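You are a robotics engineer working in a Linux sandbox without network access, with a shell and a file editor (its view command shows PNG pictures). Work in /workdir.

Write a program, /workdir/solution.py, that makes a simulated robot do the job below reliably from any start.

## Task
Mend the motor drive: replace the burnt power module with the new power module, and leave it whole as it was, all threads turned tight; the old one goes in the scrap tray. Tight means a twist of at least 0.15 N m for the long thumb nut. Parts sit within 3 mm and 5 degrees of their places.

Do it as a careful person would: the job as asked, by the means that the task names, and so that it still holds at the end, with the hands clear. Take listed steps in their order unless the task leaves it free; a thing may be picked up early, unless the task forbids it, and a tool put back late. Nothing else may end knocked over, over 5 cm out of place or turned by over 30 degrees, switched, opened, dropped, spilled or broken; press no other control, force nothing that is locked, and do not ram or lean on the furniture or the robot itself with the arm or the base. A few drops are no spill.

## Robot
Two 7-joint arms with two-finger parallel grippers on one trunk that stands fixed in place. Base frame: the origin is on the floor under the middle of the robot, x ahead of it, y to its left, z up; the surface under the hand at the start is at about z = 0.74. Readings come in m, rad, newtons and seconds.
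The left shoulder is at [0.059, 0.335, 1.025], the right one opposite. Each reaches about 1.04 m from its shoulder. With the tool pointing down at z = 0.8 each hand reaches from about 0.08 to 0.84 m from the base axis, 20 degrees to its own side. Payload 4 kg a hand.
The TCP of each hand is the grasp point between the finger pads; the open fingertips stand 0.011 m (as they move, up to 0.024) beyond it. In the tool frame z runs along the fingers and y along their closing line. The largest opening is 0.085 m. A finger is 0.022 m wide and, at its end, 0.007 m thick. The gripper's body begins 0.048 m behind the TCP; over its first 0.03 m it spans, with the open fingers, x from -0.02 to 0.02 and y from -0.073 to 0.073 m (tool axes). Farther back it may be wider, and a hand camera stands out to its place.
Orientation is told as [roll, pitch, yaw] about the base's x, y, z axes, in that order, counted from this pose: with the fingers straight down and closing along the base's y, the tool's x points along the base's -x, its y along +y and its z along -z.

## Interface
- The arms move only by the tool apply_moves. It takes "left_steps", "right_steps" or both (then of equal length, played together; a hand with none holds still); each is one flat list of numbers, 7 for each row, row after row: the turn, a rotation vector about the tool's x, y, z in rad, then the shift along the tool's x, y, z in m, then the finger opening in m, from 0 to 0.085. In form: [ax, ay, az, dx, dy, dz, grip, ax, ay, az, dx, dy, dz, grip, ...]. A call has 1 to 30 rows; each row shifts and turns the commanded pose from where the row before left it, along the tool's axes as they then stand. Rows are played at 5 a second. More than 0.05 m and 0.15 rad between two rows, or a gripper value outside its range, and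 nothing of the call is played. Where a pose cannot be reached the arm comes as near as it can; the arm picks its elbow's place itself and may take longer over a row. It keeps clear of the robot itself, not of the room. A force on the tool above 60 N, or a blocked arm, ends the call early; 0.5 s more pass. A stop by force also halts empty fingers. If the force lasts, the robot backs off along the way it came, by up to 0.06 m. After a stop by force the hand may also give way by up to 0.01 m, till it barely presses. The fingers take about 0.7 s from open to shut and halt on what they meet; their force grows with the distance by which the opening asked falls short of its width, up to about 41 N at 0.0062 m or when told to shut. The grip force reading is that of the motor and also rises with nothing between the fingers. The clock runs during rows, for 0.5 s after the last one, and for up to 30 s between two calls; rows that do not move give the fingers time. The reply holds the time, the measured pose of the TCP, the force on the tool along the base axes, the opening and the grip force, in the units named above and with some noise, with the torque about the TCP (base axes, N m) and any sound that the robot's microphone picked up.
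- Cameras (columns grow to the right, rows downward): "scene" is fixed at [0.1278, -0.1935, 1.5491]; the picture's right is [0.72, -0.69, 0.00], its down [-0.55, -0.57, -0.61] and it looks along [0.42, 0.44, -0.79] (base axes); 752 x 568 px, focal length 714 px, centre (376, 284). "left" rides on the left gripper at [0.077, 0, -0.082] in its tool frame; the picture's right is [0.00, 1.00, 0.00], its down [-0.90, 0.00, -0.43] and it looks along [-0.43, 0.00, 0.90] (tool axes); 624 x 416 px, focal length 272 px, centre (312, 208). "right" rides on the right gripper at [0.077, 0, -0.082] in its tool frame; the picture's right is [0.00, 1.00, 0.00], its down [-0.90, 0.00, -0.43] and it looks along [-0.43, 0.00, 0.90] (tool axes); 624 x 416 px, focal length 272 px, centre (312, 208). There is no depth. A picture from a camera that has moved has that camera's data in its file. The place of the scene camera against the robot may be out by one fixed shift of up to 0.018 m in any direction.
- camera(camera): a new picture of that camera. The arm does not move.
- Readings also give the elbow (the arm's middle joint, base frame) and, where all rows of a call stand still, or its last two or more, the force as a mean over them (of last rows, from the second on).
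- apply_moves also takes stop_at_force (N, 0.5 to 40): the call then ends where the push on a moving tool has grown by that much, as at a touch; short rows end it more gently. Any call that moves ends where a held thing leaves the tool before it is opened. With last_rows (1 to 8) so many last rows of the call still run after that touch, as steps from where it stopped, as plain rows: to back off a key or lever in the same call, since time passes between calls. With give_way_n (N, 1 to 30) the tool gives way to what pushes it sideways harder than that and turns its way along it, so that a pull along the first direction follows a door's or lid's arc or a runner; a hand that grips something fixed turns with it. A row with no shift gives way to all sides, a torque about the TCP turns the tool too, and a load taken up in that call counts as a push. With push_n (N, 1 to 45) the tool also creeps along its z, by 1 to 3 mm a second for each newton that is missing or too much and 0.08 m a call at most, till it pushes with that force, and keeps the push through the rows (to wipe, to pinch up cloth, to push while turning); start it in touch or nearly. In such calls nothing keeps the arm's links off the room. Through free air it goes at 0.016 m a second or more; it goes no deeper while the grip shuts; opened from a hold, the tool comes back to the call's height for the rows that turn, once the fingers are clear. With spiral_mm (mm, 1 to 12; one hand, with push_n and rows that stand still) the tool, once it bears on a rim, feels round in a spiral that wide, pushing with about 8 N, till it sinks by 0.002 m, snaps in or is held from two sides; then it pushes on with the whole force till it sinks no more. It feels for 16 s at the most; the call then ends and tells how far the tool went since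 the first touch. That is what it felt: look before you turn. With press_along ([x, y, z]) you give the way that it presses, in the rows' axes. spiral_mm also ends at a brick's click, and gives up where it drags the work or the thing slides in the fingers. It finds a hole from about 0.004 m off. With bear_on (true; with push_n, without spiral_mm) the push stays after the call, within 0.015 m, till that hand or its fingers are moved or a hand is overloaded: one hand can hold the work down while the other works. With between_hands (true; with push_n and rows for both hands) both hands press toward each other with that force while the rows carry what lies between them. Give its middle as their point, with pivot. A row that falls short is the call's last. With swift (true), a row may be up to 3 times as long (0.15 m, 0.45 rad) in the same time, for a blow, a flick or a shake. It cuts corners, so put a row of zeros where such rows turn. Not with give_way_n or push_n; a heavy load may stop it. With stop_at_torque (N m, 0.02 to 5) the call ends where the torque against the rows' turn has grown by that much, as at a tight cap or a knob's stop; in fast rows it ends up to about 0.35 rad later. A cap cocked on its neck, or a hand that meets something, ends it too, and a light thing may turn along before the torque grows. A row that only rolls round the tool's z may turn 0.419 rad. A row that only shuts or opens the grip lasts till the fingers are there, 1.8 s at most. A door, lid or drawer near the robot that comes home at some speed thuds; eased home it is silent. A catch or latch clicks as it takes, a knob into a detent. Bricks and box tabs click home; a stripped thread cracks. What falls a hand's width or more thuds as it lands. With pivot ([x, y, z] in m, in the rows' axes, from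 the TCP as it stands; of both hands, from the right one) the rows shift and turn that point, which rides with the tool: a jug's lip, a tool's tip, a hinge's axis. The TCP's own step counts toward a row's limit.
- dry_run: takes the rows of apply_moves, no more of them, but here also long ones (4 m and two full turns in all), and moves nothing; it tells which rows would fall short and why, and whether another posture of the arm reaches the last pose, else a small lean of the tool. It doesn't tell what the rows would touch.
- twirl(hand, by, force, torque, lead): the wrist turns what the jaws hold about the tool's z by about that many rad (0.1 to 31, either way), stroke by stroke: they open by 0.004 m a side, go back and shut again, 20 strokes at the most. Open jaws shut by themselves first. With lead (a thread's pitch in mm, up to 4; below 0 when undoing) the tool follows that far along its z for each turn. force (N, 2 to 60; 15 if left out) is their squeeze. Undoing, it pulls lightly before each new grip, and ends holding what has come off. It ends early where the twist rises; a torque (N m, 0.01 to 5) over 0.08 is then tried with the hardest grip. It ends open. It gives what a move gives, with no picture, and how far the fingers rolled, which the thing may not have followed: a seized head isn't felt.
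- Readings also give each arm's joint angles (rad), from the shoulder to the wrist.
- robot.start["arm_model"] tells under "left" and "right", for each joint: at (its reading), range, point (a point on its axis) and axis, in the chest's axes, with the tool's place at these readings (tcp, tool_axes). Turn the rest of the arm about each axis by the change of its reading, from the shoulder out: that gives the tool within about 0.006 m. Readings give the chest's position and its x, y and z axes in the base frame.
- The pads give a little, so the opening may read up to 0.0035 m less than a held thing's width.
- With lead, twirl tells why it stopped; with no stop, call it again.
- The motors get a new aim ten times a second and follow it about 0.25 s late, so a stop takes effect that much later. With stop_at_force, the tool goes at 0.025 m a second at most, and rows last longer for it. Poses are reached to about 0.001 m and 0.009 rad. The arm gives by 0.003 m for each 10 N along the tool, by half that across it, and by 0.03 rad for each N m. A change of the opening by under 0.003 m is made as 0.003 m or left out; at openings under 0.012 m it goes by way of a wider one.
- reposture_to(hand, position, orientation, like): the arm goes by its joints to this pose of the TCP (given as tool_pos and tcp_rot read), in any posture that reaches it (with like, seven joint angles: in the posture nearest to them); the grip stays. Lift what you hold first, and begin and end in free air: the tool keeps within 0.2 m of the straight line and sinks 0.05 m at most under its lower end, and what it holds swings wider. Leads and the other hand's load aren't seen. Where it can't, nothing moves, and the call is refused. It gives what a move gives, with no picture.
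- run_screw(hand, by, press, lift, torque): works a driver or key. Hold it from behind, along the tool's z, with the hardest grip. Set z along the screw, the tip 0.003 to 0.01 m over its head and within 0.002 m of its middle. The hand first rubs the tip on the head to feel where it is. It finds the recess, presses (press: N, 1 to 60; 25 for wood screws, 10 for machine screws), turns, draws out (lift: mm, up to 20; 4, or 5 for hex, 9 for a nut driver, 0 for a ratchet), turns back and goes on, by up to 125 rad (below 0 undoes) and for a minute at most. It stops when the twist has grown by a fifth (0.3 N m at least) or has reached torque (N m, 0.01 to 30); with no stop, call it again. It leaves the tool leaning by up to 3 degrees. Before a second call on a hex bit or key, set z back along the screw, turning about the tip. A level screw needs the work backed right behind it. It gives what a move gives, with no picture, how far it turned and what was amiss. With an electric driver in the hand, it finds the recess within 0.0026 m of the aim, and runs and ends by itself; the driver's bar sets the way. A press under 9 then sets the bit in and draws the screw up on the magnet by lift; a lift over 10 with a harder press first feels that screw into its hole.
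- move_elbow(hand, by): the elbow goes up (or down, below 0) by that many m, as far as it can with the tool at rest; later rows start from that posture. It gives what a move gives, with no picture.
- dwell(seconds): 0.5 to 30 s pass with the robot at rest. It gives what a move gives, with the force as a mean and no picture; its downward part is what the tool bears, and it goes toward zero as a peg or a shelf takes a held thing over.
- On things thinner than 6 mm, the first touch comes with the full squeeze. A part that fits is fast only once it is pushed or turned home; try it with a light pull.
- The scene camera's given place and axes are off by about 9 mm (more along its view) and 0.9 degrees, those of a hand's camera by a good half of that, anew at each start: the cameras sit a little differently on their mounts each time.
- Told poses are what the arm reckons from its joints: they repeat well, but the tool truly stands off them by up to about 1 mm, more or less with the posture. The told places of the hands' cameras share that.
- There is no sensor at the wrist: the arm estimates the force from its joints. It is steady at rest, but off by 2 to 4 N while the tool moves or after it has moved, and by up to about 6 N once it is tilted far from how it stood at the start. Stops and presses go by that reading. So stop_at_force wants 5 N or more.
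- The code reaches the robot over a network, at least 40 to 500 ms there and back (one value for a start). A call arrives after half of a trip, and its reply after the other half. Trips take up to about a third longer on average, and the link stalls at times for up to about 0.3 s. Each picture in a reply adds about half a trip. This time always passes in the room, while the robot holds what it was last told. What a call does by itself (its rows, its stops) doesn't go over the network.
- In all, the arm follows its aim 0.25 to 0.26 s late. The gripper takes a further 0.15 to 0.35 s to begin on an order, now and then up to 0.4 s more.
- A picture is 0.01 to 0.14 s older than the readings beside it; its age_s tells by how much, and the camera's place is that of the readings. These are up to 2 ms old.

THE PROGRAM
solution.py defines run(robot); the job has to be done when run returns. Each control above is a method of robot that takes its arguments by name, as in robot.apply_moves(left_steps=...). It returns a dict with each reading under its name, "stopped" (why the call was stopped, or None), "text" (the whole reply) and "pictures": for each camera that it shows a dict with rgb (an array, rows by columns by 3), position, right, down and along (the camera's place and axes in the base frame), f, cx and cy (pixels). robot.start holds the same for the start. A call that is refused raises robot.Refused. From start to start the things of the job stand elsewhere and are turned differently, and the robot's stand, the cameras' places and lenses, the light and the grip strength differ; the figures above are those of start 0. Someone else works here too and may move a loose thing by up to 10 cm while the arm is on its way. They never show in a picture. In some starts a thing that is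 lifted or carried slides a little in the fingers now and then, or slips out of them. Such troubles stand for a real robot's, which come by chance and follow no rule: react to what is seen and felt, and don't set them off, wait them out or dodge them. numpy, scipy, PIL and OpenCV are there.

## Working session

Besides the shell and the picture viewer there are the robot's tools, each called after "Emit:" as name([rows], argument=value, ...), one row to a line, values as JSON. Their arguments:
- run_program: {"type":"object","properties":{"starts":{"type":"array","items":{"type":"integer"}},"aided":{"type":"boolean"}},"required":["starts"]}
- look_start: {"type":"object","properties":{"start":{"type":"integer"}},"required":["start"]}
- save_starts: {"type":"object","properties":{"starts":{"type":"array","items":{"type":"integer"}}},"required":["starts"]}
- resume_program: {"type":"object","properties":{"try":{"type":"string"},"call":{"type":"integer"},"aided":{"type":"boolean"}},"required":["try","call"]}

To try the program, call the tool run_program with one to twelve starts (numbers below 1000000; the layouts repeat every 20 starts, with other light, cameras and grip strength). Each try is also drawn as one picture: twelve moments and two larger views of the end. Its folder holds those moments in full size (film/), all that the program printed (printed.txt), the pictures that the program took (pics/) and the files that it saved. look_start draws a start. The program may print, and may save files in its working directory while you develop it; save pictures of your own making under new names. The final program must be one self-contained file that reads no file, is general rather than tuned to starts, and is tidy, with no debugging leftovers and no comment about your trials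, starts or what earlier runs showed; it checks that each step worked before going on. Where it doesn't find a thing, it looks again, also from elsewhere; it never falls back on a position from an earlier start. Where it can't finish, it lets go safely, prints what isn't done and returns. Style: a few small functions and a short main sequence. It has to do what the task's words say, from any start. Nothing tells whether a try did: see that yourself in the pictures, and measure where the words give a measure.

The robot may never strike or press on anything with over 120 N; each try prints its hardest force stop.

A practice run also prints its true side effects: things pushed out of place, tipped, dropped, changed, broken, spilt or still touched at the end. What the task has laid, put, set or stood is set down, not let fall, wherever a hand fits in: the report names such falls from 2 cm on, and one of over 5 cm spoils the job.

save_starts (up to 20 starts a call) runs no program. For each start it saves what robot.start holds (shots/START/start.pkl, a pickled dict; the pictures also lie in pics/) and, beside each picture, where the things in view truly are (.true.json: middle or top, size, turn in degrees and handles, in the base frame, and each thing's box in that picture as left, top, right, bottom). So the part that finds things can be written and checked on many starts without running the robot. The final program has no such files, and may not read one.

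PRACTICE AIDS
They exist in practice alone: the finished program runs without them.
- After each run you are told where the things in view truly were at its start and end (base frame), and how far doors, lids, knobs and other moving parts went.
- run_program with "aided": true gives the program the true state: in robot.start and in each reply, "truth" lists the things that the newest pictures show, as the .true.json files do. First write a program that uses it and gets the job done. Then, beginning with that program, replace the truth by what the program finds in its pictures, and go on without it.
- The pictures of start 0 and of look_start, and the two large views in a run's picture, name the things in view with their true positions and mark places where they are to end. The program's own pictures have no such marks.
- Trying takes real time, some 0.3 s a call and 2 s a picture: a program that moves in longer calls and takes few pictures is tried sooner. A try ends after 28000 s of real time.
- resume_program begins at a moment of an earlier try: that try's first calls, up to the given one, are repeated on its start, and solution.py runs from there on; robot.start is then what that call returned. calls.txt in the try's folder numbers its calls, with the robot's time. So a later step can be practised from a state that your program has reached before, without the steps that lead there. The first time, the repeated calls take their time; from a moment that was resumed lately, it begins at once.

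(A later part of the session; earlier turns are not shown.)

Emit:
run_program(starts=[85,89,91,72,73,74,75,76,77,78,79,81], aided=true)

```text
start 85: the program ran to its end; ended at 1302 s after 391 calls; force stops 0; side effects: none; picture: runs/018_start85/film.png
truly, at the start (base frame, m): motor drive base middle [0.61, -0.017, 0.764], turned -113.0 degrees; new power module middle [0.481, -0.153, 0.749], turned -103.0 degrees; module cooler middle [0.61, -0.017, 0.788], turned -113.0 degrees; long thumb nut middle [0.627, 0.023, 0.796], turned -113.0 degrees; long thumb nut middle [0.593, -0.058, 0.796], turned -113.0 degrees; burnt power module middle [0.61, -0.017, 0.764], turned -113.0 degrees; scrap top [0.557, 0.231, 0.744], turned -89.0 degrees; scrap tray middle [0.557, 0.231, 0.754], turned -89.0 degrees; radio module middle [0.531, 0.425, 0.749], turned -90.0 degrees; clip-in fan middle [0.601, 0.415, 0.749], turned -90.0 degrees; four-pole plug middle [0.526, 0.485, 0.751], turned -90.0 degrees; three-pole plug middle [0.591, 0.485, 0.751], turned -90.0 degrees; yellow patch lead middle [0.463, -0.362, 0.743]; stub antenna middle [0.646, 0.507, 0.772], turned 90.0 degrees; yellow patch plug middle [0.572, -0.338, 0.746], turned -90.0 degrees; motor drive leaflet middle [0.886, 0.089, 0.873], turned -78.0 degrees
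truly, at the end (base frame, m): motor drive base middle [0.61, -0.017, 0.764], turned -113.0 degrees; module cooler middle [0.61, -0.017, 0.788], turned -113.0 degrees; long thumb nut middle [0.627, 0.024, 0.797], turned -14.0 degrees; long thumb nut middle [0.592, -0.057, 0.796], turned 175.0 degrees; burnt power module middle [0.558, 0.23, 0.753], turned -179.0 degrees; scrap top [0.557, 0.231, 0.744], turned -89.0 degrees; red patch lead middle [0.463, -0.466, 0.743]; four-pole plug middle [0.526, 0.485, 0.751], turned -90.0 degrees; radio module middle [0.531, 0.425, 0.749], turned -90.0 degrees; yellow patch lead middle [0.463, -0.362, 0.743]; red patch plug middle [0.572, -0.49, 0.746], turned -90.0 degrees; red patch plug middle [0.572, -0.442, 0.746], turned -90.0 degrees; green patch plug middle [0.573, -0.544, 0.746], turned -90.0 degrees; three-pole plug middle [0.591, 0.485, 0.751], turned -90.0 degrees; yellow patch plug middle [0.572, -0.386, 0.746], turned -90.0 degrees; clip-in fan middle [0.601, 0.415, 0.749], turned -90.0 degrees

start 89: the program ran to its end; ended at 1410 s after 386 calls; force stops 0; side effects: none; picture: runs/018_start89/film.png
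truly, at the start (base frame, m): motor drive base middle [0.612, 0.071, 0.764], turned -122.0 degrees; new power module middle [0.486, -0.085, 0.749], turned -84.0 degrees; module cooler middle [0.612, 0.071, 0.788], turned -122.0 degrees; long thumb nut middle [0.635, 0.108, 0.796], turned -122.0 degrees; long thumb nut middle [0.588, 0.034, 0.796], turned -122.0 degrees; burnt power module middle [0.612, 0.071, 0.764], turned -122.0 degrees; scrap top [0.424, 0.088, 0.744], turned -101.0 degrees; yellow patch plug middle [0.572, -0.238, 0.746], turned -90.0 degrees; yellow patch lead middle [0.463, -0.262, 0.743]; yellow patch plug middle [0.572, -0.286, 0.746], turned -90.0 degrees; scrap tray middle [0.424, 0.088, 0.754], turned -101.0 degrees; red patch plug middle [0.572, -0.342, 0.746], turned -90.0 degrees; red patch lead middle [0.463, -0.366, 0.743]; red patch plug middle [0.572, -0.39, 0.746], turned -90.0 degrees; green patch plug middle [0.573, -0.444, 0.746], turned -90.0 degrees; radio module middle [0.531, 0.525, 0.749], turned -90.0 degrees
truly, at the end (base frame, m): motor drive base middle [0.612, 0.071, 0.764], turned -122.0 degrees; new power module middle [0.612, 0.071, 0.764], turned -122.0 degrees; module cooler middle [0.612, 0.07, 0.788], turned -122.0 degrees; long thumb nut middle [0.635, 0.108, 0.797], turned 175.0 degrees; long thumb nut middle [0.588, 0.033, 0.796], turned -109.0 degrees; burnt power module middle [0.423, 0.088, 0.753], turned 169.0 degrees; scrap top [0.424, 0.088, 0.744], turned -101.0 degrees; radio module middle [0.531, 0.525, 0.749], turned -90.0 degrees; red patch lead middle [0.463, -0.366, 0.743]; green patch plug middle [0.573, -0.444, 0.746], turned -90.0 degrees; red patch plug middle [0.572, -0.39, 0.746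], turned -90.0 degrees; clip-in fan middle [0.601, 0.515, 0.749], turned -90.0 degrees; red patch plug middle [0.572, -0.342, 0.746], turned -90.0 degrees; yellow patch lead middle [0.463, -0.262, 0.743]; yellow patch plug middle [0.572, -0.286, 0.746], turned -90.0 degrees; yellow patch plug middle [0.572, -0.238, 0.746], turned -90.0 degrees

start 91: the program ran to its end; ended at 1418 s after 408 calls; force stops 0; side effects: none; picture: runs/018_start91/film.png
truly, at the start (base frame, m): motor drive base middle [0.399, 0.015, 0.764], turned -95.0 degrees; new power module middle [0.502, -0.195, 0.749], turned -80.0 degrees; module cooler middle [0.399, 0.015, 0.788], turned -95.0 degrees; long thumb nut middle [0.403, 0.059, 0.796], turned -95.0 degrees; long thumb nut middle [0.396, -0.029, 0.796], turned -95.0 degrees; burnt power module middle [0.399, 0.015, 0.764], turned -95.0 degrees; scrap top [0.438, 0.229, 0.744], turned -119.0 degrees; scrap tray middle [0.438, 0.229, 0.754], turned -119.0 degrees; yellow patch plug middle [0.522, -0.338, 0.746], turned -90.0 degrees; yellow patch plug middle [0.522, -0.386, 0.746], turned -90.0 degrees; yellow patch lead middle [0.413, -0.362, 0.743]; radio module middle [0.481, 0.425, 0.749], turned -90.0 degrees; clip-in fan middle [0.551, 0.415, 0.749], turned -90.0 degrees; red patch plug middle [0.522, -0.442, 0.746], turned -90.0 degrees; four-pole plug middle [0.476, 0.485, 0.751], turned -90.0 degrees; three-pole plug middle [0.541, 0.485, 0.751], turned -90.0 degrees
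truly, at the end (base frame, m): motor drive base middle [0.4, 0.014, 0.764], turned -96.0 degrees; new power module middle [0.4, 0.013, 0.764], turned -96.0 degrees; module cooler middle [0.4, 0.013, 0.788], turned -96.0 degrees; long thumb nut middle [0.404, 0.057, 0.797], turned 30.0 degrees; long thumb nut middle [0.395, -0.03, 0.796], turned 136.0 degrees; burnt power module middle [0.438, 0.229, 0.753], turned -30.0 degrees; scrap top [0.438, 0.229, 0.744], turned -119.0 degrees; four-pole plug middle [0.476, 0.485, 0.751], turned -90.0 degrees; red patch lead middle [0.413, -0.466, 0.743]; radio module middle [0.481, 0.425, 0.749], turned -90.0 degrees; red patch plug middle [0.522, -0.49, 0.746], turned -90.0 degrees; red patch plug middle [0.522, -0.442, 0.746], turned -90.0 degrees; three-pole plug middle [0.541, 0.485, 0.751], turned -90.0 degrees; green patch plug middle [0.523, -0.544, 0.746], turned -90.0 degrees; yellow patch lead middle [0.413, -0.362, 0.743]; yellow patch plug middle [0.522, -0.386, 0.746], turned -90.0 degrees

start 72: the program ran to its end; ended at 1337 s after 389 calls; force stops 0; side effects: none; picture: runs/018_start72/film.png
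truly, at the start (base frame, m): motor drive base middle [0.501, 0.121, 0.764], turned -103.0 degrees; new power module middle [0.56, -0.036, 0.749], turned -76.0 degrees; module cooler middle [0.501, 0.121, 0.788], turned -103.0 degrees; long thumb nut middle [0.511, 0.164, 0.796], turned -103.0 degrees; long thumb nut middle [0.491, 0.079, 0.796], turned -103.0 degrees; scrap top [0.699, 0.251, 0.744], turned -69.0 degrees; scrap tray middle [0.699, 0.251, 0.754], turned -69.0 degrees; radio module middle [0.631, 0.475, 0.749], turned -90.0 degrees; four-pole plug middle [0.626, 0.535, 0.751], turned -90.0 degrees; clip-in fan middle [0.701, 0.465, 0.749], turned -90.0 degrees
truly, at the end (base frame, m): motor drive base middle [0.498, 0.122, 0.764], turned -104.0 degrees; new power module middle [0.499, 0.122, 0.764], turned -104.0 degrees; module cooler middle [0.498, 0.122, 0.788], turned -104.0 degrees; long thumb nut middle [0.509, 0.165, 0.797], turned 95.0 degrees; long thumb nut middle [0.488, 0.079, 0.796], turned -157.0 degrees; burnt power module middle [0.699, 0.252, 0.753], turned -69.0 degrees; scrap top [0.699, 0.251, 0.744], turned -69.0 degrees; red patch lead middle [0.563, -0.416, 0.743]; four-pole plug middle [0.626, 0.535, 0.751], turned -90.0 degrees; radio module middle [0.631, 0.475, 0.749], turned -90.0 degrees; yellow patch lead middle [0.563, -0.312, 0.743]; three-pole plug middle [0.691, 0.535, 0.751], turned -90.0 degrees; clip-in fan middle [0.701, 0.465, 0.749], turned -90.0 degrees; node chassis middle [0.65, 0.66, 0.761], turned -90.0 degrees; yellow patch plug middle [0.672, -0.288, 0.746], turned -90.0 degrees; stub antenna middle [0.746, 0.557, 0.772], turned 90.0 degrees

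start 73: the program ran to its end; ended at 1288 s after 396 calls; force stops 0; side effects: none; picture: runs/018_start73/film.png
truly, at the start (base frame, m): motor drive base middle [0.539, -0.026, 0.764], turned -88.0 degrees; new power module middle [0.457, -0.189, 0.749], turned -89.0 degrees; module cooler middle [0.539, -0.026, 0.788], turned -88.0 degrees; long thumb nut middle [0.537, 0.018, 0.796], turned -88.0 degrees; long thumb nut middle [0.54, -0.07, 0.796], turned -88.0 degrees; burnt power module middle [0.539, -0.026, 0.764], turned -88.0 degrees; scrap top [0.356, 0.033, 0.744], turned 97.0 degrees; scrap tray middle [0.356, 0.033, 0.754], turned 97.0 degrees; yellow patch plug middle [0.523, -0.388, 0.746], turned -90.0 degrees; yellow patch lead middle [0.414, -0.412, 0.743]; yellow patch plug middle [0.523, -0.436, 0.746], turned -90.0 degrees; red patch plug middle [0.523, -0.492, 0.746], turned -90.0 degrees; radio module middle [0.48, 0.375, 0.749], turned -90.0 degrees; clip-in fan middle [0.55, 0.365, 0.749], turned -90.0 degrees; motor drive leaflet middle [0.815, 0.081, 0.873], turned -93.0 degrees; red patch lead middle [0.414, -0.516, 0.743]
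truly, at the end (base frame, m): motor drive base middle [0.535, -0.028, 0.764], turned -93.0 degrees; new power module middle [0.535, -0.028, 0.764], turned -93.0 degrees; module cooler middle [0.536, -0.027, 0.788], turned -93.0 degrees; long thumb nut middle [0.538, 0.016, 0.797], turned -117.0 degrees; long thumb nut middle [0.533, -0.072, 0.796], turned -176.0 degrees; burnt power module middle [0.356, 0.033, 0.753], turned -173.0 degrees; scrap top [0.356, 0.033, 0.744], turned 97.0 degrees; four-pole plug middle [0.475, 0.435, 0.751], turned -90.0 degrees; red patch lead middle [0.414, -0.516, 0.743]; yellow patch lead middle [0.414, -0.412, 0.743]; red patch plug middle [0.523, -0.492, 0.746], turned -90.0 degrees; yellow patch plug middle [0.523, -0.436, 0.746], turned -90.0 degrees; red patch plug middle [0.523, -0.54, 0.746], turned -90.0 degrees; radio module middle [0.48, 0.375, 0.749], turned -90.0 degrees; three-pole plug middle [0.54, 0.435, 0.751], turned -90.0 degrees; yellow patch plug middle [0.523, -0.388, 0.746], turned -90.0 degrees
[103] Trying again: the thumb nut slipped out of the fingers.

start 74: the program ran to its end; ended at 1594 s after 490 calls; force stops 0; side effects: none; picture: runs/018_start74/film.png
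truly, at the start (base frame, m): motor drive base middle [0.49, 0.097, 0.764], turned -57.0 degrees; new power module middle [0.595, -0.154, 0.749], turned -85.0 degrees; module cooler middle [0.49, 0.097, 0.788], turned -57.0 degrees; long thumb nut middle [0.466, 0.134, 0.796], turned -57.0 degrees; long thumb nut middle [0.514, 0.06, 0.796], turned -57.0 degrees; burnt power module middle [0.49, 0.097, 0.764], turned -57.0 degrees; scrap top [0.724, 0.208, 0.744], turned -79.0 degrees; radio module middle [0.631, 0.425, 0.749], turned -90.0 degrees; four-pole plug middle [0.626, 0.485, 0.751], turned -90.0 degrees; clip-in fan middle [0.701, 0.415, 0.749], turned -90.0 degrees; scrap tray middle [0.724, 0.208, 0.754], turned -79.0 degrees; three-pole plug middle [0.691, 0.485, 0.751], turned -90.0 degrees; yellow patch lead middle [0.563, -0.362, 0.743]
truly, at the end (base frame, m): motor drive base middle [0.49, 0.097, 0.764], turned -57.0 degrees; new power module middle [0.49, 0.097, 0.764], turned -57.0 degrees; module cooler middle [0.489, 0.097, 0.788], turned -57.0 degrees; long thumb nut middle [0.514, 0.06, 0.797], turned 15.0 degrees; long thumb nut middle [0.466, 0.134, 0.796], turned 121.0 degrees; burnt power module middle [0.725, 0.207, 0.753], turned 101.0 degrees; scrap top [0.724, 0.208, 0.744], turned -79.0 degrees; red patch lead middle [0.563, -0.466, 0.743]; yellow patch lead middle [0.563, -0.362, 0.743]; four-pole plug middle [0.626, 0.485, 0.751], turned -90.0 degrees; radio module middle [0.631, 0.425, 0.749], turned -90.0 degrees; three-pole plug middle [0.691, 0.485, 0.751], turned -90.0 degrees; node chassis middle [0.65, 0.61, 0.761], turned -90.0 degrees; clip-in fan middle [0.701, 0.415, 0.749], turned -90.0 degrees; stub antenna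 middle [0.746, 0.507, 0.772], turned 90.0 degrees; brass thumb nut middle [0.745, 0.545, 0.755], turned 90.0 degrees
[178] Trying again: the new power module slipped out of the fingers.
[223] Trying again: the cooler slipped out of the fingers.
[241] Trying again: the cooler slipped out of the fingers.
[308] Trying again: the thumb nut does not go into its place.

start 75: the program ran to its end; ended at 1648 s after 469 calls; force stops 0; side effects: none; picture: runs/018_start75/film.png
truly, at the start (base frame, m): motor drive base middle [0.662, 0.056, 0.764], turned -119.0 degrees; new power module middle [0.584, -0.067, 0.749], turned -98.0 degrees; module cooler middle [0.662, 0.056, 0.788], turned -119.0 degrees; long thumb nut middle [0.684, 0.094, 0.796], turned -119.0 degrees; long thumb nut middle [0.641, 0.017, 0.796], turned -119.0 degrees; burnt power module middle [0.662, 0.056, 0.764], turned -119.0 degrees; scrap top [0.539, 0.284, 0.744], turned -80.0 degrees; scrap tray middle [0.539, 0.284, 0.754], turned -80.0 degrees; yellow patch lead middle [0.513, -0.312, 0.743]; yellow patch plug middle [0.623, -0.288, 0.746], turned -90.0 degrees; radio module middle [0.58, 0.475, 0.749], turned -90.0 degrees; yellow patch plug middle [0.623, -0.336, 0.746], turned -90.0 degrees; clip-in fan middle [0.65, 0.465, 0.749], turned -90.0 degrees; red patch lead middle [0.514, -0.416, 0.743]; four-pole plug middle [0.575, 0.535, 0.751], turned -90.0 degrees; red patch plug middle [0.623, -0.392, 0.746], turned -90.0 degrees
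truly, at the end (base frame, m): motor drive base middle [0.661, 0.056, 0.764], turned -119.0 degrees; module cooler middle [0.662, 0.056, 0.788], turned -119.0 degrees; long thumb nut middle [0.682, 0.095, 0.797], turned -49.0 degrees; long thumb nut middle [0.64, 0.018, 0.796], turned -178.0 degrees; burnt power module middle [0.538, 0.283, 0.753], turned 10.0 degrees; scrap top [0.539, 0.284, 0.744], turned -80.0 degrees; red patch lead middle [0.514, -0.416, 0.743]; radio module middle [0.58, 0.475, 0.749], turned -90.0 degrees; four-pole plug middle [0.575, 0.535, 0.751], turned -90.0 degrees; yellow patch lead middle [0.513, -0.312, 0.743]; red patch plug middle [0.623, -0.44, 0.746], turned -90.0 degrees; red patch plug middle [0.623, -0.392, 0.746], turned -90.0 degrees; three-pole plug middle [0.64, 0.535, 0.751], turned -90.0 degrees; clip-in fan middle [0.65, 0.465, 0.749], turned -90.0 degrees; scrap tray middle [0.539, 0.284, 0.754], turned -80.0 degrees; yellow patch plug middle [0.623, -0.336, 0.746], turned -90.0 degrees
[176] Trying again: the new power module slipped out of the fingers.
[193] Trying again: the new power module is not where it was.
[222] Trying again: the new power module slipped out of the fingers.

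start 76: the program ran to its end; ended at 1247 s after 378 calls; force stops 0; side effects: none; picture: runs/018_start76/film.png
truly, at the start (base frame, m): motor drive base middle [0.46, -0.097, 0.764], turned -59.0 degrees; new power module middle [0.547, -0.293, 0.749], turned -85.0 degrees; module cooler middle [0.46, -0.097, 0.788], turned -59.0 degrees; long thumb nut middle [0.438, -0.059, 0.796], turned -59.0 degrees; long thumb nut middle [0.483, -0.135, 0.796], turned -59.0 degrees; burnt power module middle [0.46, -0.097, 0.764], turned -59.0 degrees; scrap top [0.483, 0.1, 0.744], turned -95.0 degrees; scrap tray middle [0.483, 0.1, 0.754], turned -95.0 degrees; yellow patch lead middle [0.464, -0.462, 0.743]; yellow patch plug middle [0.573, -0.438, 0.746], turned -90.0 degrees; yellow patch plug middle [0.573, -0.486, 0.746], turned -90.0 degrees; radio module middle [0.53, 0.325, 0.749], turned -90.0 degrees; red patch lead middle [0.464, -0.566, 0.743]; red patch plug middle [0.573, -0.542, 0.746], turned -90.0 degrees; clip-in fan middle [0.6, 0.315, 0.749], turned -90.0 degrees; motor drive leaflet middle [0.78, -0.079, 0.873], turned -88.0 degrees
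truly, at the end (base frame, m): motor drive base middle [0.46, -0.098, 0.764], turned -60.0 degrees; new power module middle [0.46, -0.097, 0.764], turned -59.0 degrees; module cooler middle [0.459, -0.098, 0.788], turned -60.0 degrees; long thumb nut middle [0.438, -0.06, 0.797], turned 15.0 degrees; long thumb nut middle [0.482, -0.136, 0.796], turned -122.0 degrees; burnt power module middle [0.483, 0.099, 0.753], turned 175.0 degrees; scrap top [0.483, 0.1, 0.744], turned -95.0 degrees; yellow patch lead middle [0.464, -0.462, 0.743]; red patch lead middle [0.464, -0.566, 0.743]; four-pole plug middle [0.525, 0.385, 0.751], turned -90.0 degrees; yellow patch plug middle [0.573, -0.486, 0.746], turned -90.0 degrees; yellow patch plug middle [0.573, -0.438, 0.746], turned -90.0 degrees; red patch plug middle [0.573, -0.542, 0.746], turned -90.0 degrees; radio module middle [0.53, 0.325, 0.749], turned -90.0 degrees; stub antenna middle [0.645, 0.407, 0.772], turned 90.0 degrees; brass thumb nut middle [0.645, 0.445, 0.755], turned 90.0 degrees
[178] Trying again: the new power module does not sit in its place.

start 77: the program ran to its end; ended at 1402 s after 388 calls; force stops 0; side effects: none; picture: runs/018_start77/film.png
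truly, at the start (base frame, m): motor drive base middle [0.458, 0.035, 0.764], turned -115.0 degrees; new power module middle [0.518, -0.112, 0.749], turned -57.0 degrees; module cooler middle [0.458, 0.035, 0.788], turned -115.0 degrees; long thumb nut middle [0.477, 0.075, 0.796], turned -115.0 degrees; long thumb nut middle [0.44, -0.005, 0.796], turned -115.0 degrees; burnt power module middle [0.458, 0.035, 0.764], turned -115.0 degrees; scrap top [0.559, 0.248, 0.744], turned -66.0 degrees; scrap tray middle [0.559, 0.248, 0.754], turned -66.0 degrees; radio module middle [0.581, 0.425, 0.749], turned -90.0 degrees; clip-in fan middle [0.651, 0.415, 0.749], turned -90.0 degrees; four-pole plug middle [0.576, 0.485, 0.751], turned -90.0 degrees; yellow patch lead middle [0.513, -0.362, 0.743]; three-pole plug middle [0.641, 0.485, 0.751], turned -90.0 degrees; yellow patch plug middle [0.622, -0.338, 0.746], turned -90.0 degrees; stub antenna middle [0.696, 0.507, 0.772], turned 90.0 degrees
truly, at the end (base frame, m): motor drive base middle [0.456, 0.036, 0.764], turned -115.0 degrees; new power module middle [0.456, 0.036, 0.764], turned -115.0 degrees; module cooler middle [0.456, 0.036, 0.788], turned -115.0 degrees; long thumb nut middle [0.438, -0.004, 0.797], turned 179.0 degrees; long thumb nut middle [0.475, 0.076, 0.796], turned -52.0 degrees; burnt power module middle [0.558, 0.248, 0.753], turned 25.0 degrees; scrap top [0.559, 0.248, 0.744], turned -66.0 degrees; red patch lead middle [0.513, -0.466, 0.743]; yellow patch lead middle [0.513, -0.362, 0.743]; radio module middle [0.581, 0.425, 0.749], turned -90.0 degrees; red patch plug middle [0.622, -0.49, 0.746], turned -90.0 degrees; red patch plug middle [0.622, -0.442, 0.746], turned -90.0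 degrees; green patch plug middle [0.623, -0.544, 0.746], turned -90.0 degrees; yellow patch plug middle [0.622, -0.386, 0.746], turned -90.0 degrees; clip-in fan middle [0.651, 0.415, 0.749], turned -90.0 degrees; yellow patch plug middle [0.622, -0.338, 0.746], turned -90.0 degrees

start 78: the program ran to its end; ended at 1283 s after 374 calls; force stops 0; side effects: none; picture: runs/018_start78/film.png
truly, at the start (base frame, m): motor drive base middle [0.586, -0.013, 0.764], turned -154.0 degrees; new power module middle [0.399, -0.155, 0.749], turned -100.0 degrees; module cooler middle [0.586, -0.012, 0.788], turned -154.0 degrees; long thumb nut middle [0.626, 0.007, 0.796], turned -154.0 degrees; long thumb nut middle [0.547, -0.032, 0.796], turned -154.0 degrees; burnt power module middle [0.586, -0.013, 0.764], turned -154.0 degrees; scrap top [0.576, 0.16, 0.744], turned -96.0 degrees; yellow patch plug middle [0.573, -0.338, 0.746], turned -90.0 degrees; scrap tray middle [0.576, 0.16, 0.754], turned -96.0 degrees; yellow patch lead middle [0.464, -0.362, 0.743]; yellow patch plug middle [0.573, -0.386, 0.746], turned -90.0 degrees; radio module middle [0.53, 0.425, 0.749], turned -90.0 degrees; clip-in fan middle [0.6, 0.415, 0.749], turned -90.0 degrees; red patch plug middle [0.573, -0.442, 0.746], turned -90.0 degrees; red patch lead middle [0.464, -0.466, 0.743]; four-pole plug middle [0.525, 0.485, 0.751], turned -90.0 degrees
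truly, at the end (base frame, m): motor drive base middle [0.586, -0.013, 0.764], turned -155.0 degrees; module cooler middle [0.586, -0.013, 0.788], turned -154.0 degrees; long thumb nut middle [0.626, 0.006, 0.797], turned 5.0 degrees; long thumb nut middle [0.546, -0.032, 0.796], turned -18.0 degrees; burnt power module middle [0.576, 0.16, 0.753], turned 175.0 degrees; scrap top [0.576, 0.16, 0.744], turned -96.0 degrees; red patch lead middle [0.464, -0.466, 0.743]; four-pole plug middle [0.525, 0.485, 0.751], turned -90.0 degrees; radio module middle [0.53, 0.425, 0.749], turned -90.0 degrees; yellow patch lead middle [0.464, -0.362, 0.743]; red patch plug middle [0.573, -0.49, 0.746], turned -90.0 degrees; red patch plug middle [0.573, -0.442, 0.746], turned -90.0 degrees; green patch plug middle [0.573, -0.544, 0.746], turned -90.0 degrees; three-pole plug middle [0.59, 0.485, 0.751], turned -90.0 degrees; yellow patch plug middle [0.573, -0.386, 0.746], turned -90.0 degrees; clip-in fan middle [0.6, 0.415, 0.749], turned -90.0 degrees

start 79: the program ran to its end; ended at 1443 s after 405 calls; force stops 0; side effects: none; picture: runs/018_start79/film.png
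truly, at the start (base frame, m): motor drive base middle [0.353, -0.021, 0.764], turned -114.0 degrees; new power module middle [0.336, -0.197, 0.749], turned -103.0 degrees; module cooler middle [0.353, -0.021, 0.788], turned -114.0 degrees; long thumb nut middle [0.371, 0.019, 0.796], turned -114.0 degrees; long thumb nut middle [0.336, -0.061, 0.796], turned -114.0 degrees; scrap top [0.591, 0.028, 0.744], turned -100.0 degrees; yellow patch plug middle [0.523, -0.388, 0.746], turned -90.0 degrees; yellow patch plug middle [0.523, -0.436, 0.746], turned -90.0 degrees; yellow patch lead middle [0.414, -0.412, 0.743]; red patch plug middle [0.523, -0.492, 0.746], turned -90.0 degrees; scrap tray middle [0.591, 0.028, 0.754], turned -100.0 degrees; red patch plug middle [0.523, -0.54, 0.746], turned -90.0 degrees; clip-in fan middle [0.55, 0.365, 0.749], turned -90.0 degrees; red patch lead middle [0.414, -0.516, 0.743]; radio module middle [0.48, 0.375, 0.749], turned -90.0 degrees; motor drive leaflet middle [0.834, 0.053, 0.873], turned -79.0 degrees
truly, at the end (base frame, m): motor drive base middle [0.352, -0.021, 0.764], turned -114.0 degrees; new power module middle [0.352, -0.021, 0.764], turned -114.0 degrees; module cooler middle [0.352, -0.021, 0.788], turned -114.0 degrees; long thumb nut middle [0.37, 0.019, 0.797], turned -151.0 degrees; long thumb nut middle [0.334, -0.061, 0.796], turned -86.0 degrees; burnt power module middle [0.592, 0.029, 0.753], turned -100.0 degrees; scrap top [0.591, 0.028, 0.744], turned -100.0 degrees; four-pole plug middle [0.475, 0.435, 0.751], turned -90.0 degrees; red patch lead middle [0.414, -0.516, 0.743]; yellow patch lead middle [0.414, -0.412, 0.743]; red patch plug middle [0.523, -0.492, 0.746], turned -90.0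 degrees; yellow patch plug middle [0.523, -0.436, 0.746], turned -90.0 degrees; radio module middle [0.48, 0.375, 0.749], turned -90.0 degrees; red patch plug middle [0.523, -0.54, 0.746], turned -90.0 degrees; node chassis middle [0.5, 0.56, 0.761], turned -90.0 degrees; three-pole plug middle [0.54, 0.435, 0.751], turned -90.0 degrees
[188] Trying again: the cooler slipped out of the fingers.

start 81: the program ran to its end; ended at 1395 s after 399 calls; force stops 0; side effects: none; picture: runs/018_start81/film.png
truly, at the start (base frame, m): motor drive base middle [0.643, -0.081, 0.764], turned -142.0 degrees; new power module middle [0.498, -0.183, 0.749], turned -85.0 degrees; module cooler middle [0.643, -0.081, 0.788], turned -142.0 degrees; long thumb nut middle [0.677, -0.054, 0.796], turned -142.0 degrees; long thumb nut middle [0.608, -0.109, 0.796], turned -142.0 degrees; burnt power module middle [0.643, -0.081, 0.764], turned -142.0 degrees; scrap top [0.383, 0.062, 0.744], turned 166.0 degrees; scrap tray middle [0.383, 0.062, 0.754], turned 166.0 degrees; radio module middle [0.53, 0.375, 0.749], turned -90.0 degrees; clip-in fan middle [0.6, 0.365, 0.749], turned -90.0 degrees; yellow patch plug middle [0.573, -0.388, 0.746], turned -90.0 degrees; yellow patch lead middle [0.464, -0.412, 0.743]; yellow patch plug middle [0.573, -0.436, 0.746], turned -90.0 degrees; four-pole plug middle [0.525, 0.435, 0.751], turned -90.0 degrees; three-pole plug middle [0.59, 0.435, 0.751], turned -90.0 degrees; motor drive leaflet middle [0.857, -0.042, 0.873], turned -93.0 degrees
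truly, at the end (base frame, m): motor drive base middle [0.642, -0.08, 0.764], turned -143.0 degrees; new power module middle [0.643, -0.081, 0.764], turned -142.0 degrees; module cooler middle [0.643, -0.081, 0.788], turned -143.0 degrees; long thumb nut middle [0.607, -0.107, 0.796], turned -8.0 degrees; burnt power module middle [0.383, 0.06, 0.753], turned -104.0 degrees; scrap top [0.383, 0.062, 0.744], turned 166.0 degrees; red patch lead middle [0.464, -0.516, 0.743]; yellow patch lead middle [0.464, -0.412, 0.743]; red patch plug middle [0.573, -0.492, 0.746], turned -90.0 degrees; yellow patch plug middle [0.573, -0.436, 0.746], turned -90.0 degrees; red patch plug middle [0.573, -0.54, 0.746], turned -90.0 degrees; yellow patch plug middle [0.573, -0.388, 0.746], turned -90.0 degrees
[237] Trying again: the thumb nut is not where it was.
```

```bash
cd /workdir; cat dev/show.sh; dev/show.sh 018_start76 160 200 190; echo; dev/show.sh 018_start74 285 335 190
```

```text
#!/bin/bash
# show.sh run from to : compact log
awk -v a=${2:-0} -v b=${3:-9999} '{n=$0; sub(/^\[ */,"",n); n=n+0; if(n>=a&&n<=b) print}' /workdir/runs/$1/dev.txt | grep -v "\] done" | sed -e 's/FAILED \([0-9.]*\) .*/FAILED \1/' -e 's/\(search .* False [0-9.]* [0-9.]*s\) .*/\1/' -e 's/  */ /g' -e 's/power module/pm/' -e 's/apply_moves/am/' -e 's/motor drive/drv/' -e 's/follow/f/' -e "s/{'by': //" -e "s/'force': //" -e "s/'torque': //" | cut -c1-${4:-190}
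[161 666.9] f new pm 0.60 err [-0.2 -0. 0.5] yaw 0.7(-85) tilt 0.0/0
[165 670.7] f new pm 0.61 err [-0.5 -0.3 0.7] yaw -0.2(-84) tilt 0.0/0 held [ -0.1 0.5 -26.3] lean -0.4
[167 673.8] f new pm 0.50 err [0.1 0.2 1. ] yaw -0.5(-59) tilt 0.4/0 held [ -0.3 0.4 -26.1] lean -0.4
[167 673.8] f drv 0.64 err [-0.1 0.7 -0. ] yaw -0.4(-59) tilt 0.0/0
[169 675.2] f new pm 0.51 err [-0.2 -0.4 1. ] yaw -0.6(-59) tilt 0.3/0 held [ -0.4 0.4 -25.7] lean -0.4
[169 675.2] f drv 0.60 err [-0.2 0.4 -0. ] yaw -0.4(-59) tilt 0.0/0
[171 676.5] f new pm 0.51 err [0.4 0.4 1. ] yaw -0.6(-59) tilt 0.3/0 held [ -0.5 0.4 -25.7] lean -0.4
[171 676.5] f drv 0.60 err [-0.3 0.8 -0. ] yaw -0.4(-59) tilt 0.0/0
[173 677.8] f new pm 0.50 err [ 0.6 -0.5 1. ] yaw -0.1(-59) tilt 0.4/0 held [ -0.5 0.4 -25.7] lean -0.4
[173 677.8] f drv 0.58 err [-0.2 0.6 -0. ] yaw -0.4(-59) tilt 0.0/0
[174 680.0] am right [0.4597, -0.0969, 0.7817] [-0.007, 0.001, 2.112] F [-0.7, 0.4, 0.5] w 0.0368 q [ 0.7 0.7 0.3 1.8 -0.3 0.7 -1.3] stopped in row 7 (right hand): force as much as was asked
[175 680.0] f new pm 0.52 err [ 0. -0.4 1.5] yaw -0.1(-59) tilt 0.3/0 held [ -0.4 0.4 -25.8] lean -0.4
[178 682.3] f drv 0.59 err [-0.3 0.8 -0. ] yaw -0.5(-59) tilt 0.0/0
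[178 682.3] seat new pm 0.34 (0.34) err [-0.3 -0.2 0.2] yaw -0.5(-59) tilt 0.0/0
[178 682.3] PRINT Trying again: the new pm does not sit in its place.
[178 682.3] STEP recover []
[185 691.8] seat new pm 0.56 (0.56) err [-0.3 -0.2 0.2] yaw -0.5(-59) tilt 0.0/0
[185 691.8] search new pm True 0.56 8.7s err [-0.3 -0.2 0.2] yaw -0.5(-59) tilt 0.0/0
[185 691.8] STEP install ['cooler', 'drv']
[188 704.7] f cooler 0.65 err [0.3 0.4 0. ] yaw 0.1(-28) tilt 0.0/0
[190 706.1] f cooler 0.66 err [0.7 0.3 0. ] yaw 0.1(-28) tilt 0.0/0
[192 708.2] f cooler 0.60 err [0.3 0. 0. ] yaw 0.0(-28) tilt 0.0/0
[196 712.8] f cooler 0.62 err [-0.3 0.4 -0.2] yaw 0.0(-28) tilt 0.0/0 held [ 0. 0.3 -26.6] lean 0.0
[198 717.5] f cooler 0.59 err [-0.2 0.4 0.3] yaw -0.3(-59) tilt 0.2/0 held [ 0. 0.3 -26.5] lean 0.0
[198 717.5] f drv 0.67 err [-0.2 1. -0. ] yaw -0.4(-59) tilt 0.0/0
[200 718.8] f cooler 0.62 err [-0.4 -0.3 0.7] yaw -0.3(-59) tilt 0.2/0 held [ 0. 0.3 -26.5] lean 0.0
[200 718.8] f drv 0.67 err [-0.4 0.7 -0. ] yaw -0.4(-59) tilt 0.0/0

[287 980.7] f thumb nut 0.48 err [ 0.3 0.5 -1.1] tilt 0.1/1 held [ 1.8 0.2 -45.2] lean 0.0
[289 983.5] f thumb nut 0.41 err [ 1.5 -0.4 1.6] tilt 0.2/1 held [ -0.3 0.1 -42.8] lean -0.0
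[289 983.5] f drv 0.59 err [-0. 0.2 -0. ] yaw -0.2(-57) tilt 0.0/0
[291 985.4] f thumb nut 0.40 err [ 0.9 -1.1 2.1] tilt 0.2/1 held [ -0.6 0.1 -42.5] lean -0.0
[291 985.4] f drv 0.61 err [-0. 0.1 -0. ] yaw -0.1(-57) tilt 0.0/0
[292 988.2] am left [0.5131, 0.0604, 0.8324] [0.003, 0.0, 2.143] F [-0.7, -1.4, 2.5] w 0.0232 q [ 0.3 0.8 -0.5 1.5 0.4 1. 0.1] stopped in row 7 (left hand): force as much as was asked; the c
[293 988.2] f thumb nut 0.42 err [ 1.5 -0.8 1.3] tilt 0.2/1 held [ -0.3 0.2 -42.8] lean -0.0
[295 989.8] f thumb nut 0.42 err [ 1.1 -1.1 1.2] tilt 0.2/1 held [ -0.4 0.1 -42.7] lean -0.0
[295 989.8] f drv 0.61 err [-0.1 -0. -0. ] yaw -0.1(-57) tilt 0.0/0
[297 991.7] f thumb nut 0.39 err [ 1.7 -0.9 2. ] tilt 0.2/1 held [ -0.6 0.1 -42.6] lean -0.0
[297 991.7] f drv 0.59 err [-0.2 0.1 -0. ] yaw -0.1(-57) tilt 0.0/0
[298 994.3] am left [0.5128, 0.0609, 0.8321] [0.003, 0.0, 2.143] F [0.7, -0.4, 1.9] w 0.0232 q [ 0.3 0.8 -0.5 1.5 0.4 1. 0.1] stopped in row 6 (left hand): force as much as was asked; the co
[299 994.3] f thumb nut 0.40 err [ 1.3 -0.6 1.4] tilt 0.2/1 held [ -0.3 0.2 -42.8] lean -0.0
[301 996.0] f thumb nut 0.45 err [ 1.1 -0.7 1.5] tilt 0.4/1 held [ -0.4 0.1 -42.7] lean -0.0
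[301 996.0] f drv 0.57 err [-0.1 0.3 -0. ] yaw -0.2(-57) tilt 0.0/0
[303 997.8] f thumb nut 0.40 err [ 1.3 -1. 1.8] tilt 0.2/0 held [ -0.6 0.1 -42.5] lean -0.0
[303 997.8] f drv 0.58 err [ 0. 0.1 -0. ] yaw -0.1(-57) tilt 0.0/0
[305 999.7] f thumb nut 0.40 err [ 0.8 -0.8 1.6] tilt 0.3/1 held [ -0.5 0.1 -42.6] lean -0.0
[305 999.7] f drv 0.57 err [-0.4 0.2 -0. ] yaw -0.2(-57) tilt 0.0/0
[306 1002.4] am left [0.5136, 0.0606, 0.8323] [0.007, -0.007, 2.142] F [-1.4, -1.3, 2.2] w 0.0232 q [ 0.3 0.8 -0.5 1.5 0.4 1. 0.1] stopped in row 6 (left hand): force as much as was asked; t
[307 1002.4] f thumb nut 0.41 err [ 0.7 -0.4 1.2] tilt 0.3/1 held [ -0.2 0.1 -42.9] lean -0.0
[308 1004.0] PRINT Trying again: the thumb nut does not go into its place.
[308 1004.0] STEP recover []
[309 1005.4] STEP set_aside ['thumb nut']
[310 1005.4] f thumb nut 0.40 err [ 1.2 -0.3 0.9] tilt 0.3/1 held [ -0.3 0.1 -43. ] lean -0.0
[312 1009.3] f thumb nut 0.56 err [ 0.1 0.1 -1. ] tilt 0.3/0 held [ 1.5 0.2 -44.8] lean -0.0
[314 1011.4] f thumb nut 0.57 err [ 0.7 0.7 -0.2] tilt 0.2/0 held [ 1.5 0.2 -44.8] lean -0.0
[315 1014.8] am left [0.4186, -0.0302, 0.7844] [0.003, 0.004, 0.497] F [-1.8, 0.0, 2.3] w 0.0232 q [ 0.3 1. -0.8 1.6 0.8 1. 1.2] stopped in row 9 (left hand): force as much as was asked; the
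[316 1014.8] f thumb nut 0.56 err [ 0.8 0.6 -0.5] tilt 0.2/0 held [ 1.3 0.2 -44.6] lean -0.0
[319 1018.0] f thumb nut 0.60 err [0.7 0.6 0. ] tilt 0.0/0
[319 1018.0] STEP install ['thumb nut', 'drv']
[323 1025.6] f thumb nut 0.59 err [1.3 0.6 0. ] tilt 0.0/0
[325 1027.5] f thumb nut 0.57 err [1. 0.6 0. ] tilt 0.0/0
[327 1030.2] f thumb nut 0.52 err [1.3 0.5 0. ] tilt 0.0/0
[331 1035.7] f thumb nut 0.48 err [-0.4 0.8 -0.7] tilt 0.1/0 held [ 1.2 0.3 -45.4] lean 0.0
[333 1038.5] f thumb nut 0.39 err [0.7 0.8 0.2] tilt 0.3/1 held [ 0.6 0. -44.8] lean 0.0
[333 1038.5] f drv 0.59 err [-0.1 0.2 -0. ] yaw -0.1(-57) tilt 0.0/0
[335 1040.5] f thumb nut 0.38 err [0.5 0.8 0.3] tilt 0.3/1 held [ 0.1 0. -44.2] lean -0.0
[335 1040.5] f drv 0.58 err [-0.1 0.2 -0. ] yaw -0.2(-57) tilt 0.0/0
```

View /workdir/runs/018_start81/film.png

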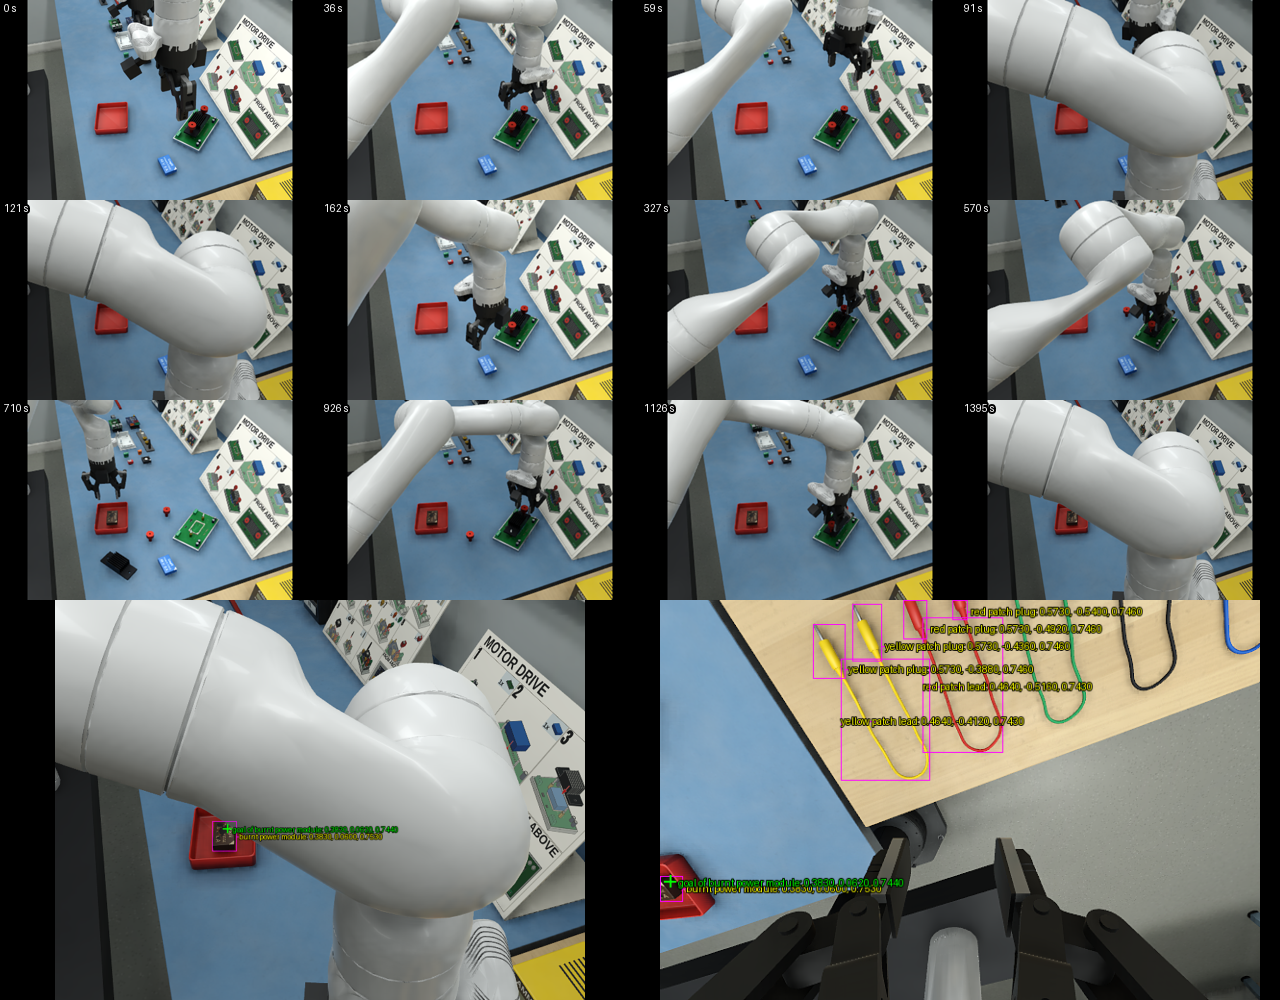

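```bash
cd /workdir && cat dev/replay.py dev/raw.py; dev/show.sh 018_start74 272 290 190; dev/show.sh 018_start74 335 345 190; ls runs/018_start74/pics | head -5;  ls runs/018_start74/pics | wc -l
```

```text
"""Replays logged refit/search calls on the real pictures."""
import sys,pickle,json,glob,os; sys.path[:0]=['/workdir']
import solution as S
from solution import *
S.say=lambda *a:None
import builtins; print=builtins.print
def entries(run): return pickle.load(open(f'/workdir/runs/{run}/log.pkl','rb'))
def picture(run,n,side=None):
    fs=sorted(glob.glob(f'/workdir/runs/{run}/pics/*.png'),key=lambda f:int(os.path.basename(f).split('_')[0])); fs=[f for f in fs if 'scene' not in f]
    if not n: return fs[:2]
    cams=[int(l.split()[0]) for l in open(f'/workdir/runs/{run}/calls.txt') if l.split()[-1]=='camera']
    return [fs[2+cams.index(n)]]
class Hand: pass
def load_view(run,e):
    best=None
    for f in picture(run,e['n']):
        j=json.load(open(f[:-4]+'.json')); j['rgb']=cv2.imread(f)[...,::-1]
        d=norm(np.array(j['position'])-e['hand'][:3,3])
        if best is None or d<best[0]: best=(d,j)
    return View(best[1],(hand_shape(e['width']),e['hand']),e['mount'].copy())
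def views_of(run,e): return [load_view(run,m) for m in e.get('views',[e])]
def load(run,e):
    view=load_view(run,e)
    sc=Scene(); h=Hand(); h.pose=e['hand']; by={t.name:t for t in sc.things[:2]}
    for t,(name,local,lost,car) in zip(sc.things,e['state']): t.local,t.lost,t.carrier=local,lost,(by.get(car,h) if car else None)
    return sc,sc.things[e['i']],view
def draw(view,bodies,others=(),K=3,crop=True,gain=1):
    im=cv2.resize(np.uint8(np.clip(view.rgb*gain,0,255)),None,fx=K,fy=K,interpolation=cv2.INTER_CUBIC)
    P,N=view.edges(bodies,others); px=view.pixels(P); off,w=view.matches(px,N,0.7)
    for p,s in zip(px,w): cv2.circle(im,tuple(np.int32((p+.5)*K)),1,(int(255*(1-s)),int(255*s),255*int(s<.2)),-1)
    if crop and len(px):
        lo=np.maximum(np.int32((px.min(0)-15)*K),0); hi=np.int32((px.max(0)+15)*K); im=im[lo[1]:hi[1],lo[0]:hi[0]]
    return im[...,::-1]
def sheet(ims,out,cols=2,size=(640,480)):
    tiles=[]
    for im in ims:
        s=min(size[0]/im.shape[1],size[1]/im.shape[0]); r=cv2.resize(im,None,fx=s,fy=s,interpolation=cv2.INTER_AREA); t=np.zeros((size[1],size[0],3),np.uint8); t[:r.shape[0],:r.shape[1]]=r[:size[1],:size[0]]; tiles.append(t)
    while len(tiles)%cols: tiles.append(tiles[0]*0)
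    cv2.imwrite(out,np.vstack([np.hstack(tiles[i:i+cols]) for i in range(0,len(tiles),cols)]))
if __name__=='__main__':
    ims=[]
    for spec in sys.argv[1:]:
        run,n,i=spec.split(':'); e=[e for e in entries(run) if e['n']==int(n) and e['i']==int(i)][0]; sc,t,v=load(run,e)
        vs=views_of(run,e); S.DEV['truth']=e['truth']
        s,T=sc.examine(t,t.pose,vs,e['args'][0],6) if e['kind']=='follow' else best_of(sc.matches(t,vs)) if t.lost else sc.identify(t,sc.drive.pose@e['args'][0],vs,RESTING,2)
        print(spec,t.name,round(s,2),versus(t,T) if T is not None else '')
        ims+=[draw(v,[(t.shape,T)],sc.around(t),gain=float(os.environ.get('GAIN',1))) if T is not None and not os.environ.get('RAW') else np.uint8(v.rgb)[...,::-1] for v in vs]
    sheet(ims,'/workdir/tmp/r.png',cols=3,size=(420,300))
"""raw.py run:call:index ... : crops of the raw views round the true place of the thing"""
from replay import *
ims=[]
for spec in sys.argv[1:]:
    run,n,i=spec.split(':'); e=[e for e in entries(run) if e['n']==int(n) and e['i']==int(i)][0]; sc,t,v=load(run,e)
    tr=[x for x in e['truth'] if x['name']==NAMES.get(t.name,t.name)]; c=np.array(min(tr,key=lambda x:norm(x['centre']-t.pose[:3,3]))['centre'])
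    print(spec,tr[0])
    for v in views_of(run,e):
        p=np.int32(v.pixels(c[None])[0]); im=np.pad(np.uint8(np.clip(255*(v.rgb/255)**0.6,0,255)),((300,300),(300,300),(0,0)))
        ims.append(im[p[1]+300-100:p[1]+300+100,p[0]+300-140:p[0]+300+140,::-1])
sheet(ims,'/workdir/tmp/r.png',cols=3,size=(420,300))
[274 959.1] f drv 0.65 err [-0.2 -0.6 -0. ] yaw -0.0(-57) tilt 0.0/0
[274 959.1] seat cooler 0.56 (0.56) err [ 0.8 -0.6 -0.4] yaw -0.0(-57) tilt 0.0/0
[274 959.1] STEP install ['thumb nut', 'drv']
[276 965.9] reposture_to right [0.42, -0.4799, 1.0005] [-0.002, -0.002, 2.756] F [0.1, 0.4, 0.1] w 0.0603 q [-0.5 0.2 -0.1 1.7 0. 1.2 -0. ] 
[279 970.9] f thumb nut 0.59 err [ 0.6 -0. 0. ] tilt 0.0/0
[281 972.8] f thumb nut 0.57 err [ 0.5 -0.1 0. ] tilt 0.0/0
[283 975.8] f thumb nut 0.54 err [ 0.5 -0.1 0. ] tilt 0.0/0
[287 980.7] f thumb nut 0.48 err [ 0.3 0.5 -1.1] tilt 0.1/1 held [ 1.8 0.2 -45.2] lean 0.0
[289 983.5] f thumb nut 0.41 err [ 1.5 -0.4 1.6] tilt 0.2/1 held [ -0.3 0.1 -42.8] lean -0.0
[289 983.5] f drv 0.59 err [-0. 0.2 -0. ] yaw -0.2(-57) tilt 0.0/0
[335 1040.5] f thumb nut 0.38 err [0.5 0.8 0.3] tilt 0.3/1 held [ 0.1 0. -44.2] lean -0.0
[335 1040.5] f drv 0.58 err [-0.1 0.2 -0. ] yaw -0.2(-57) tilt 0.0/0
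[337 1042.5] f thumb nut 0.40 err [1.3 0.7 0.5] tilt 0.3/1 held [ -0.1 0. -43.9] lean -0.0
[337 1042.5] f drv 0.58 err [-0.1 0.4 -0. ] yaw -0.1(-57) tilt 0.0/0
[339 1044.5] f thumb nut 0.41 err [0.5 1.1 0.4] tilt 0.5/0 held [ 0.2 0. -44.2] lean -0.0
[339 1044.5] f drv 0.58 err [-0.2 0.4 -0. ] yaw -0.2(-57) tilt 0.0/0
[340 1048.1] am left [0.5134, 0.0592, 0.8289] [-0.004, 0.005, 2.676] F [0.8, -0.4, 1.5] w 0.0248 q [ 0.3 0.8 -0.3 1.5 0.3 0.9 -0.3] stopped in row 9 (left hand): force as much as was asked; 
[341 1048.1] f thumb nut 0.39 err [1.5 0.5 1.4] tilt 0.5/0 held [ -0.6 0.2 -43.3] lean -0.0
[344 1051.3] f drv 0.61 err [-0.4 0.9 -0. ] yaw 0.6(-58) tilt 0.0/0
[344 1051.3] seat thumb nut 0.49 (0.49) err [ 0.3 0.8 -0.2] tilt 0.0/0
[344 1051.3] STEP run_down ['thumb nut']
000_left.json
000_left.png
000_right.json
000_right.png
000_scene.json
352
```

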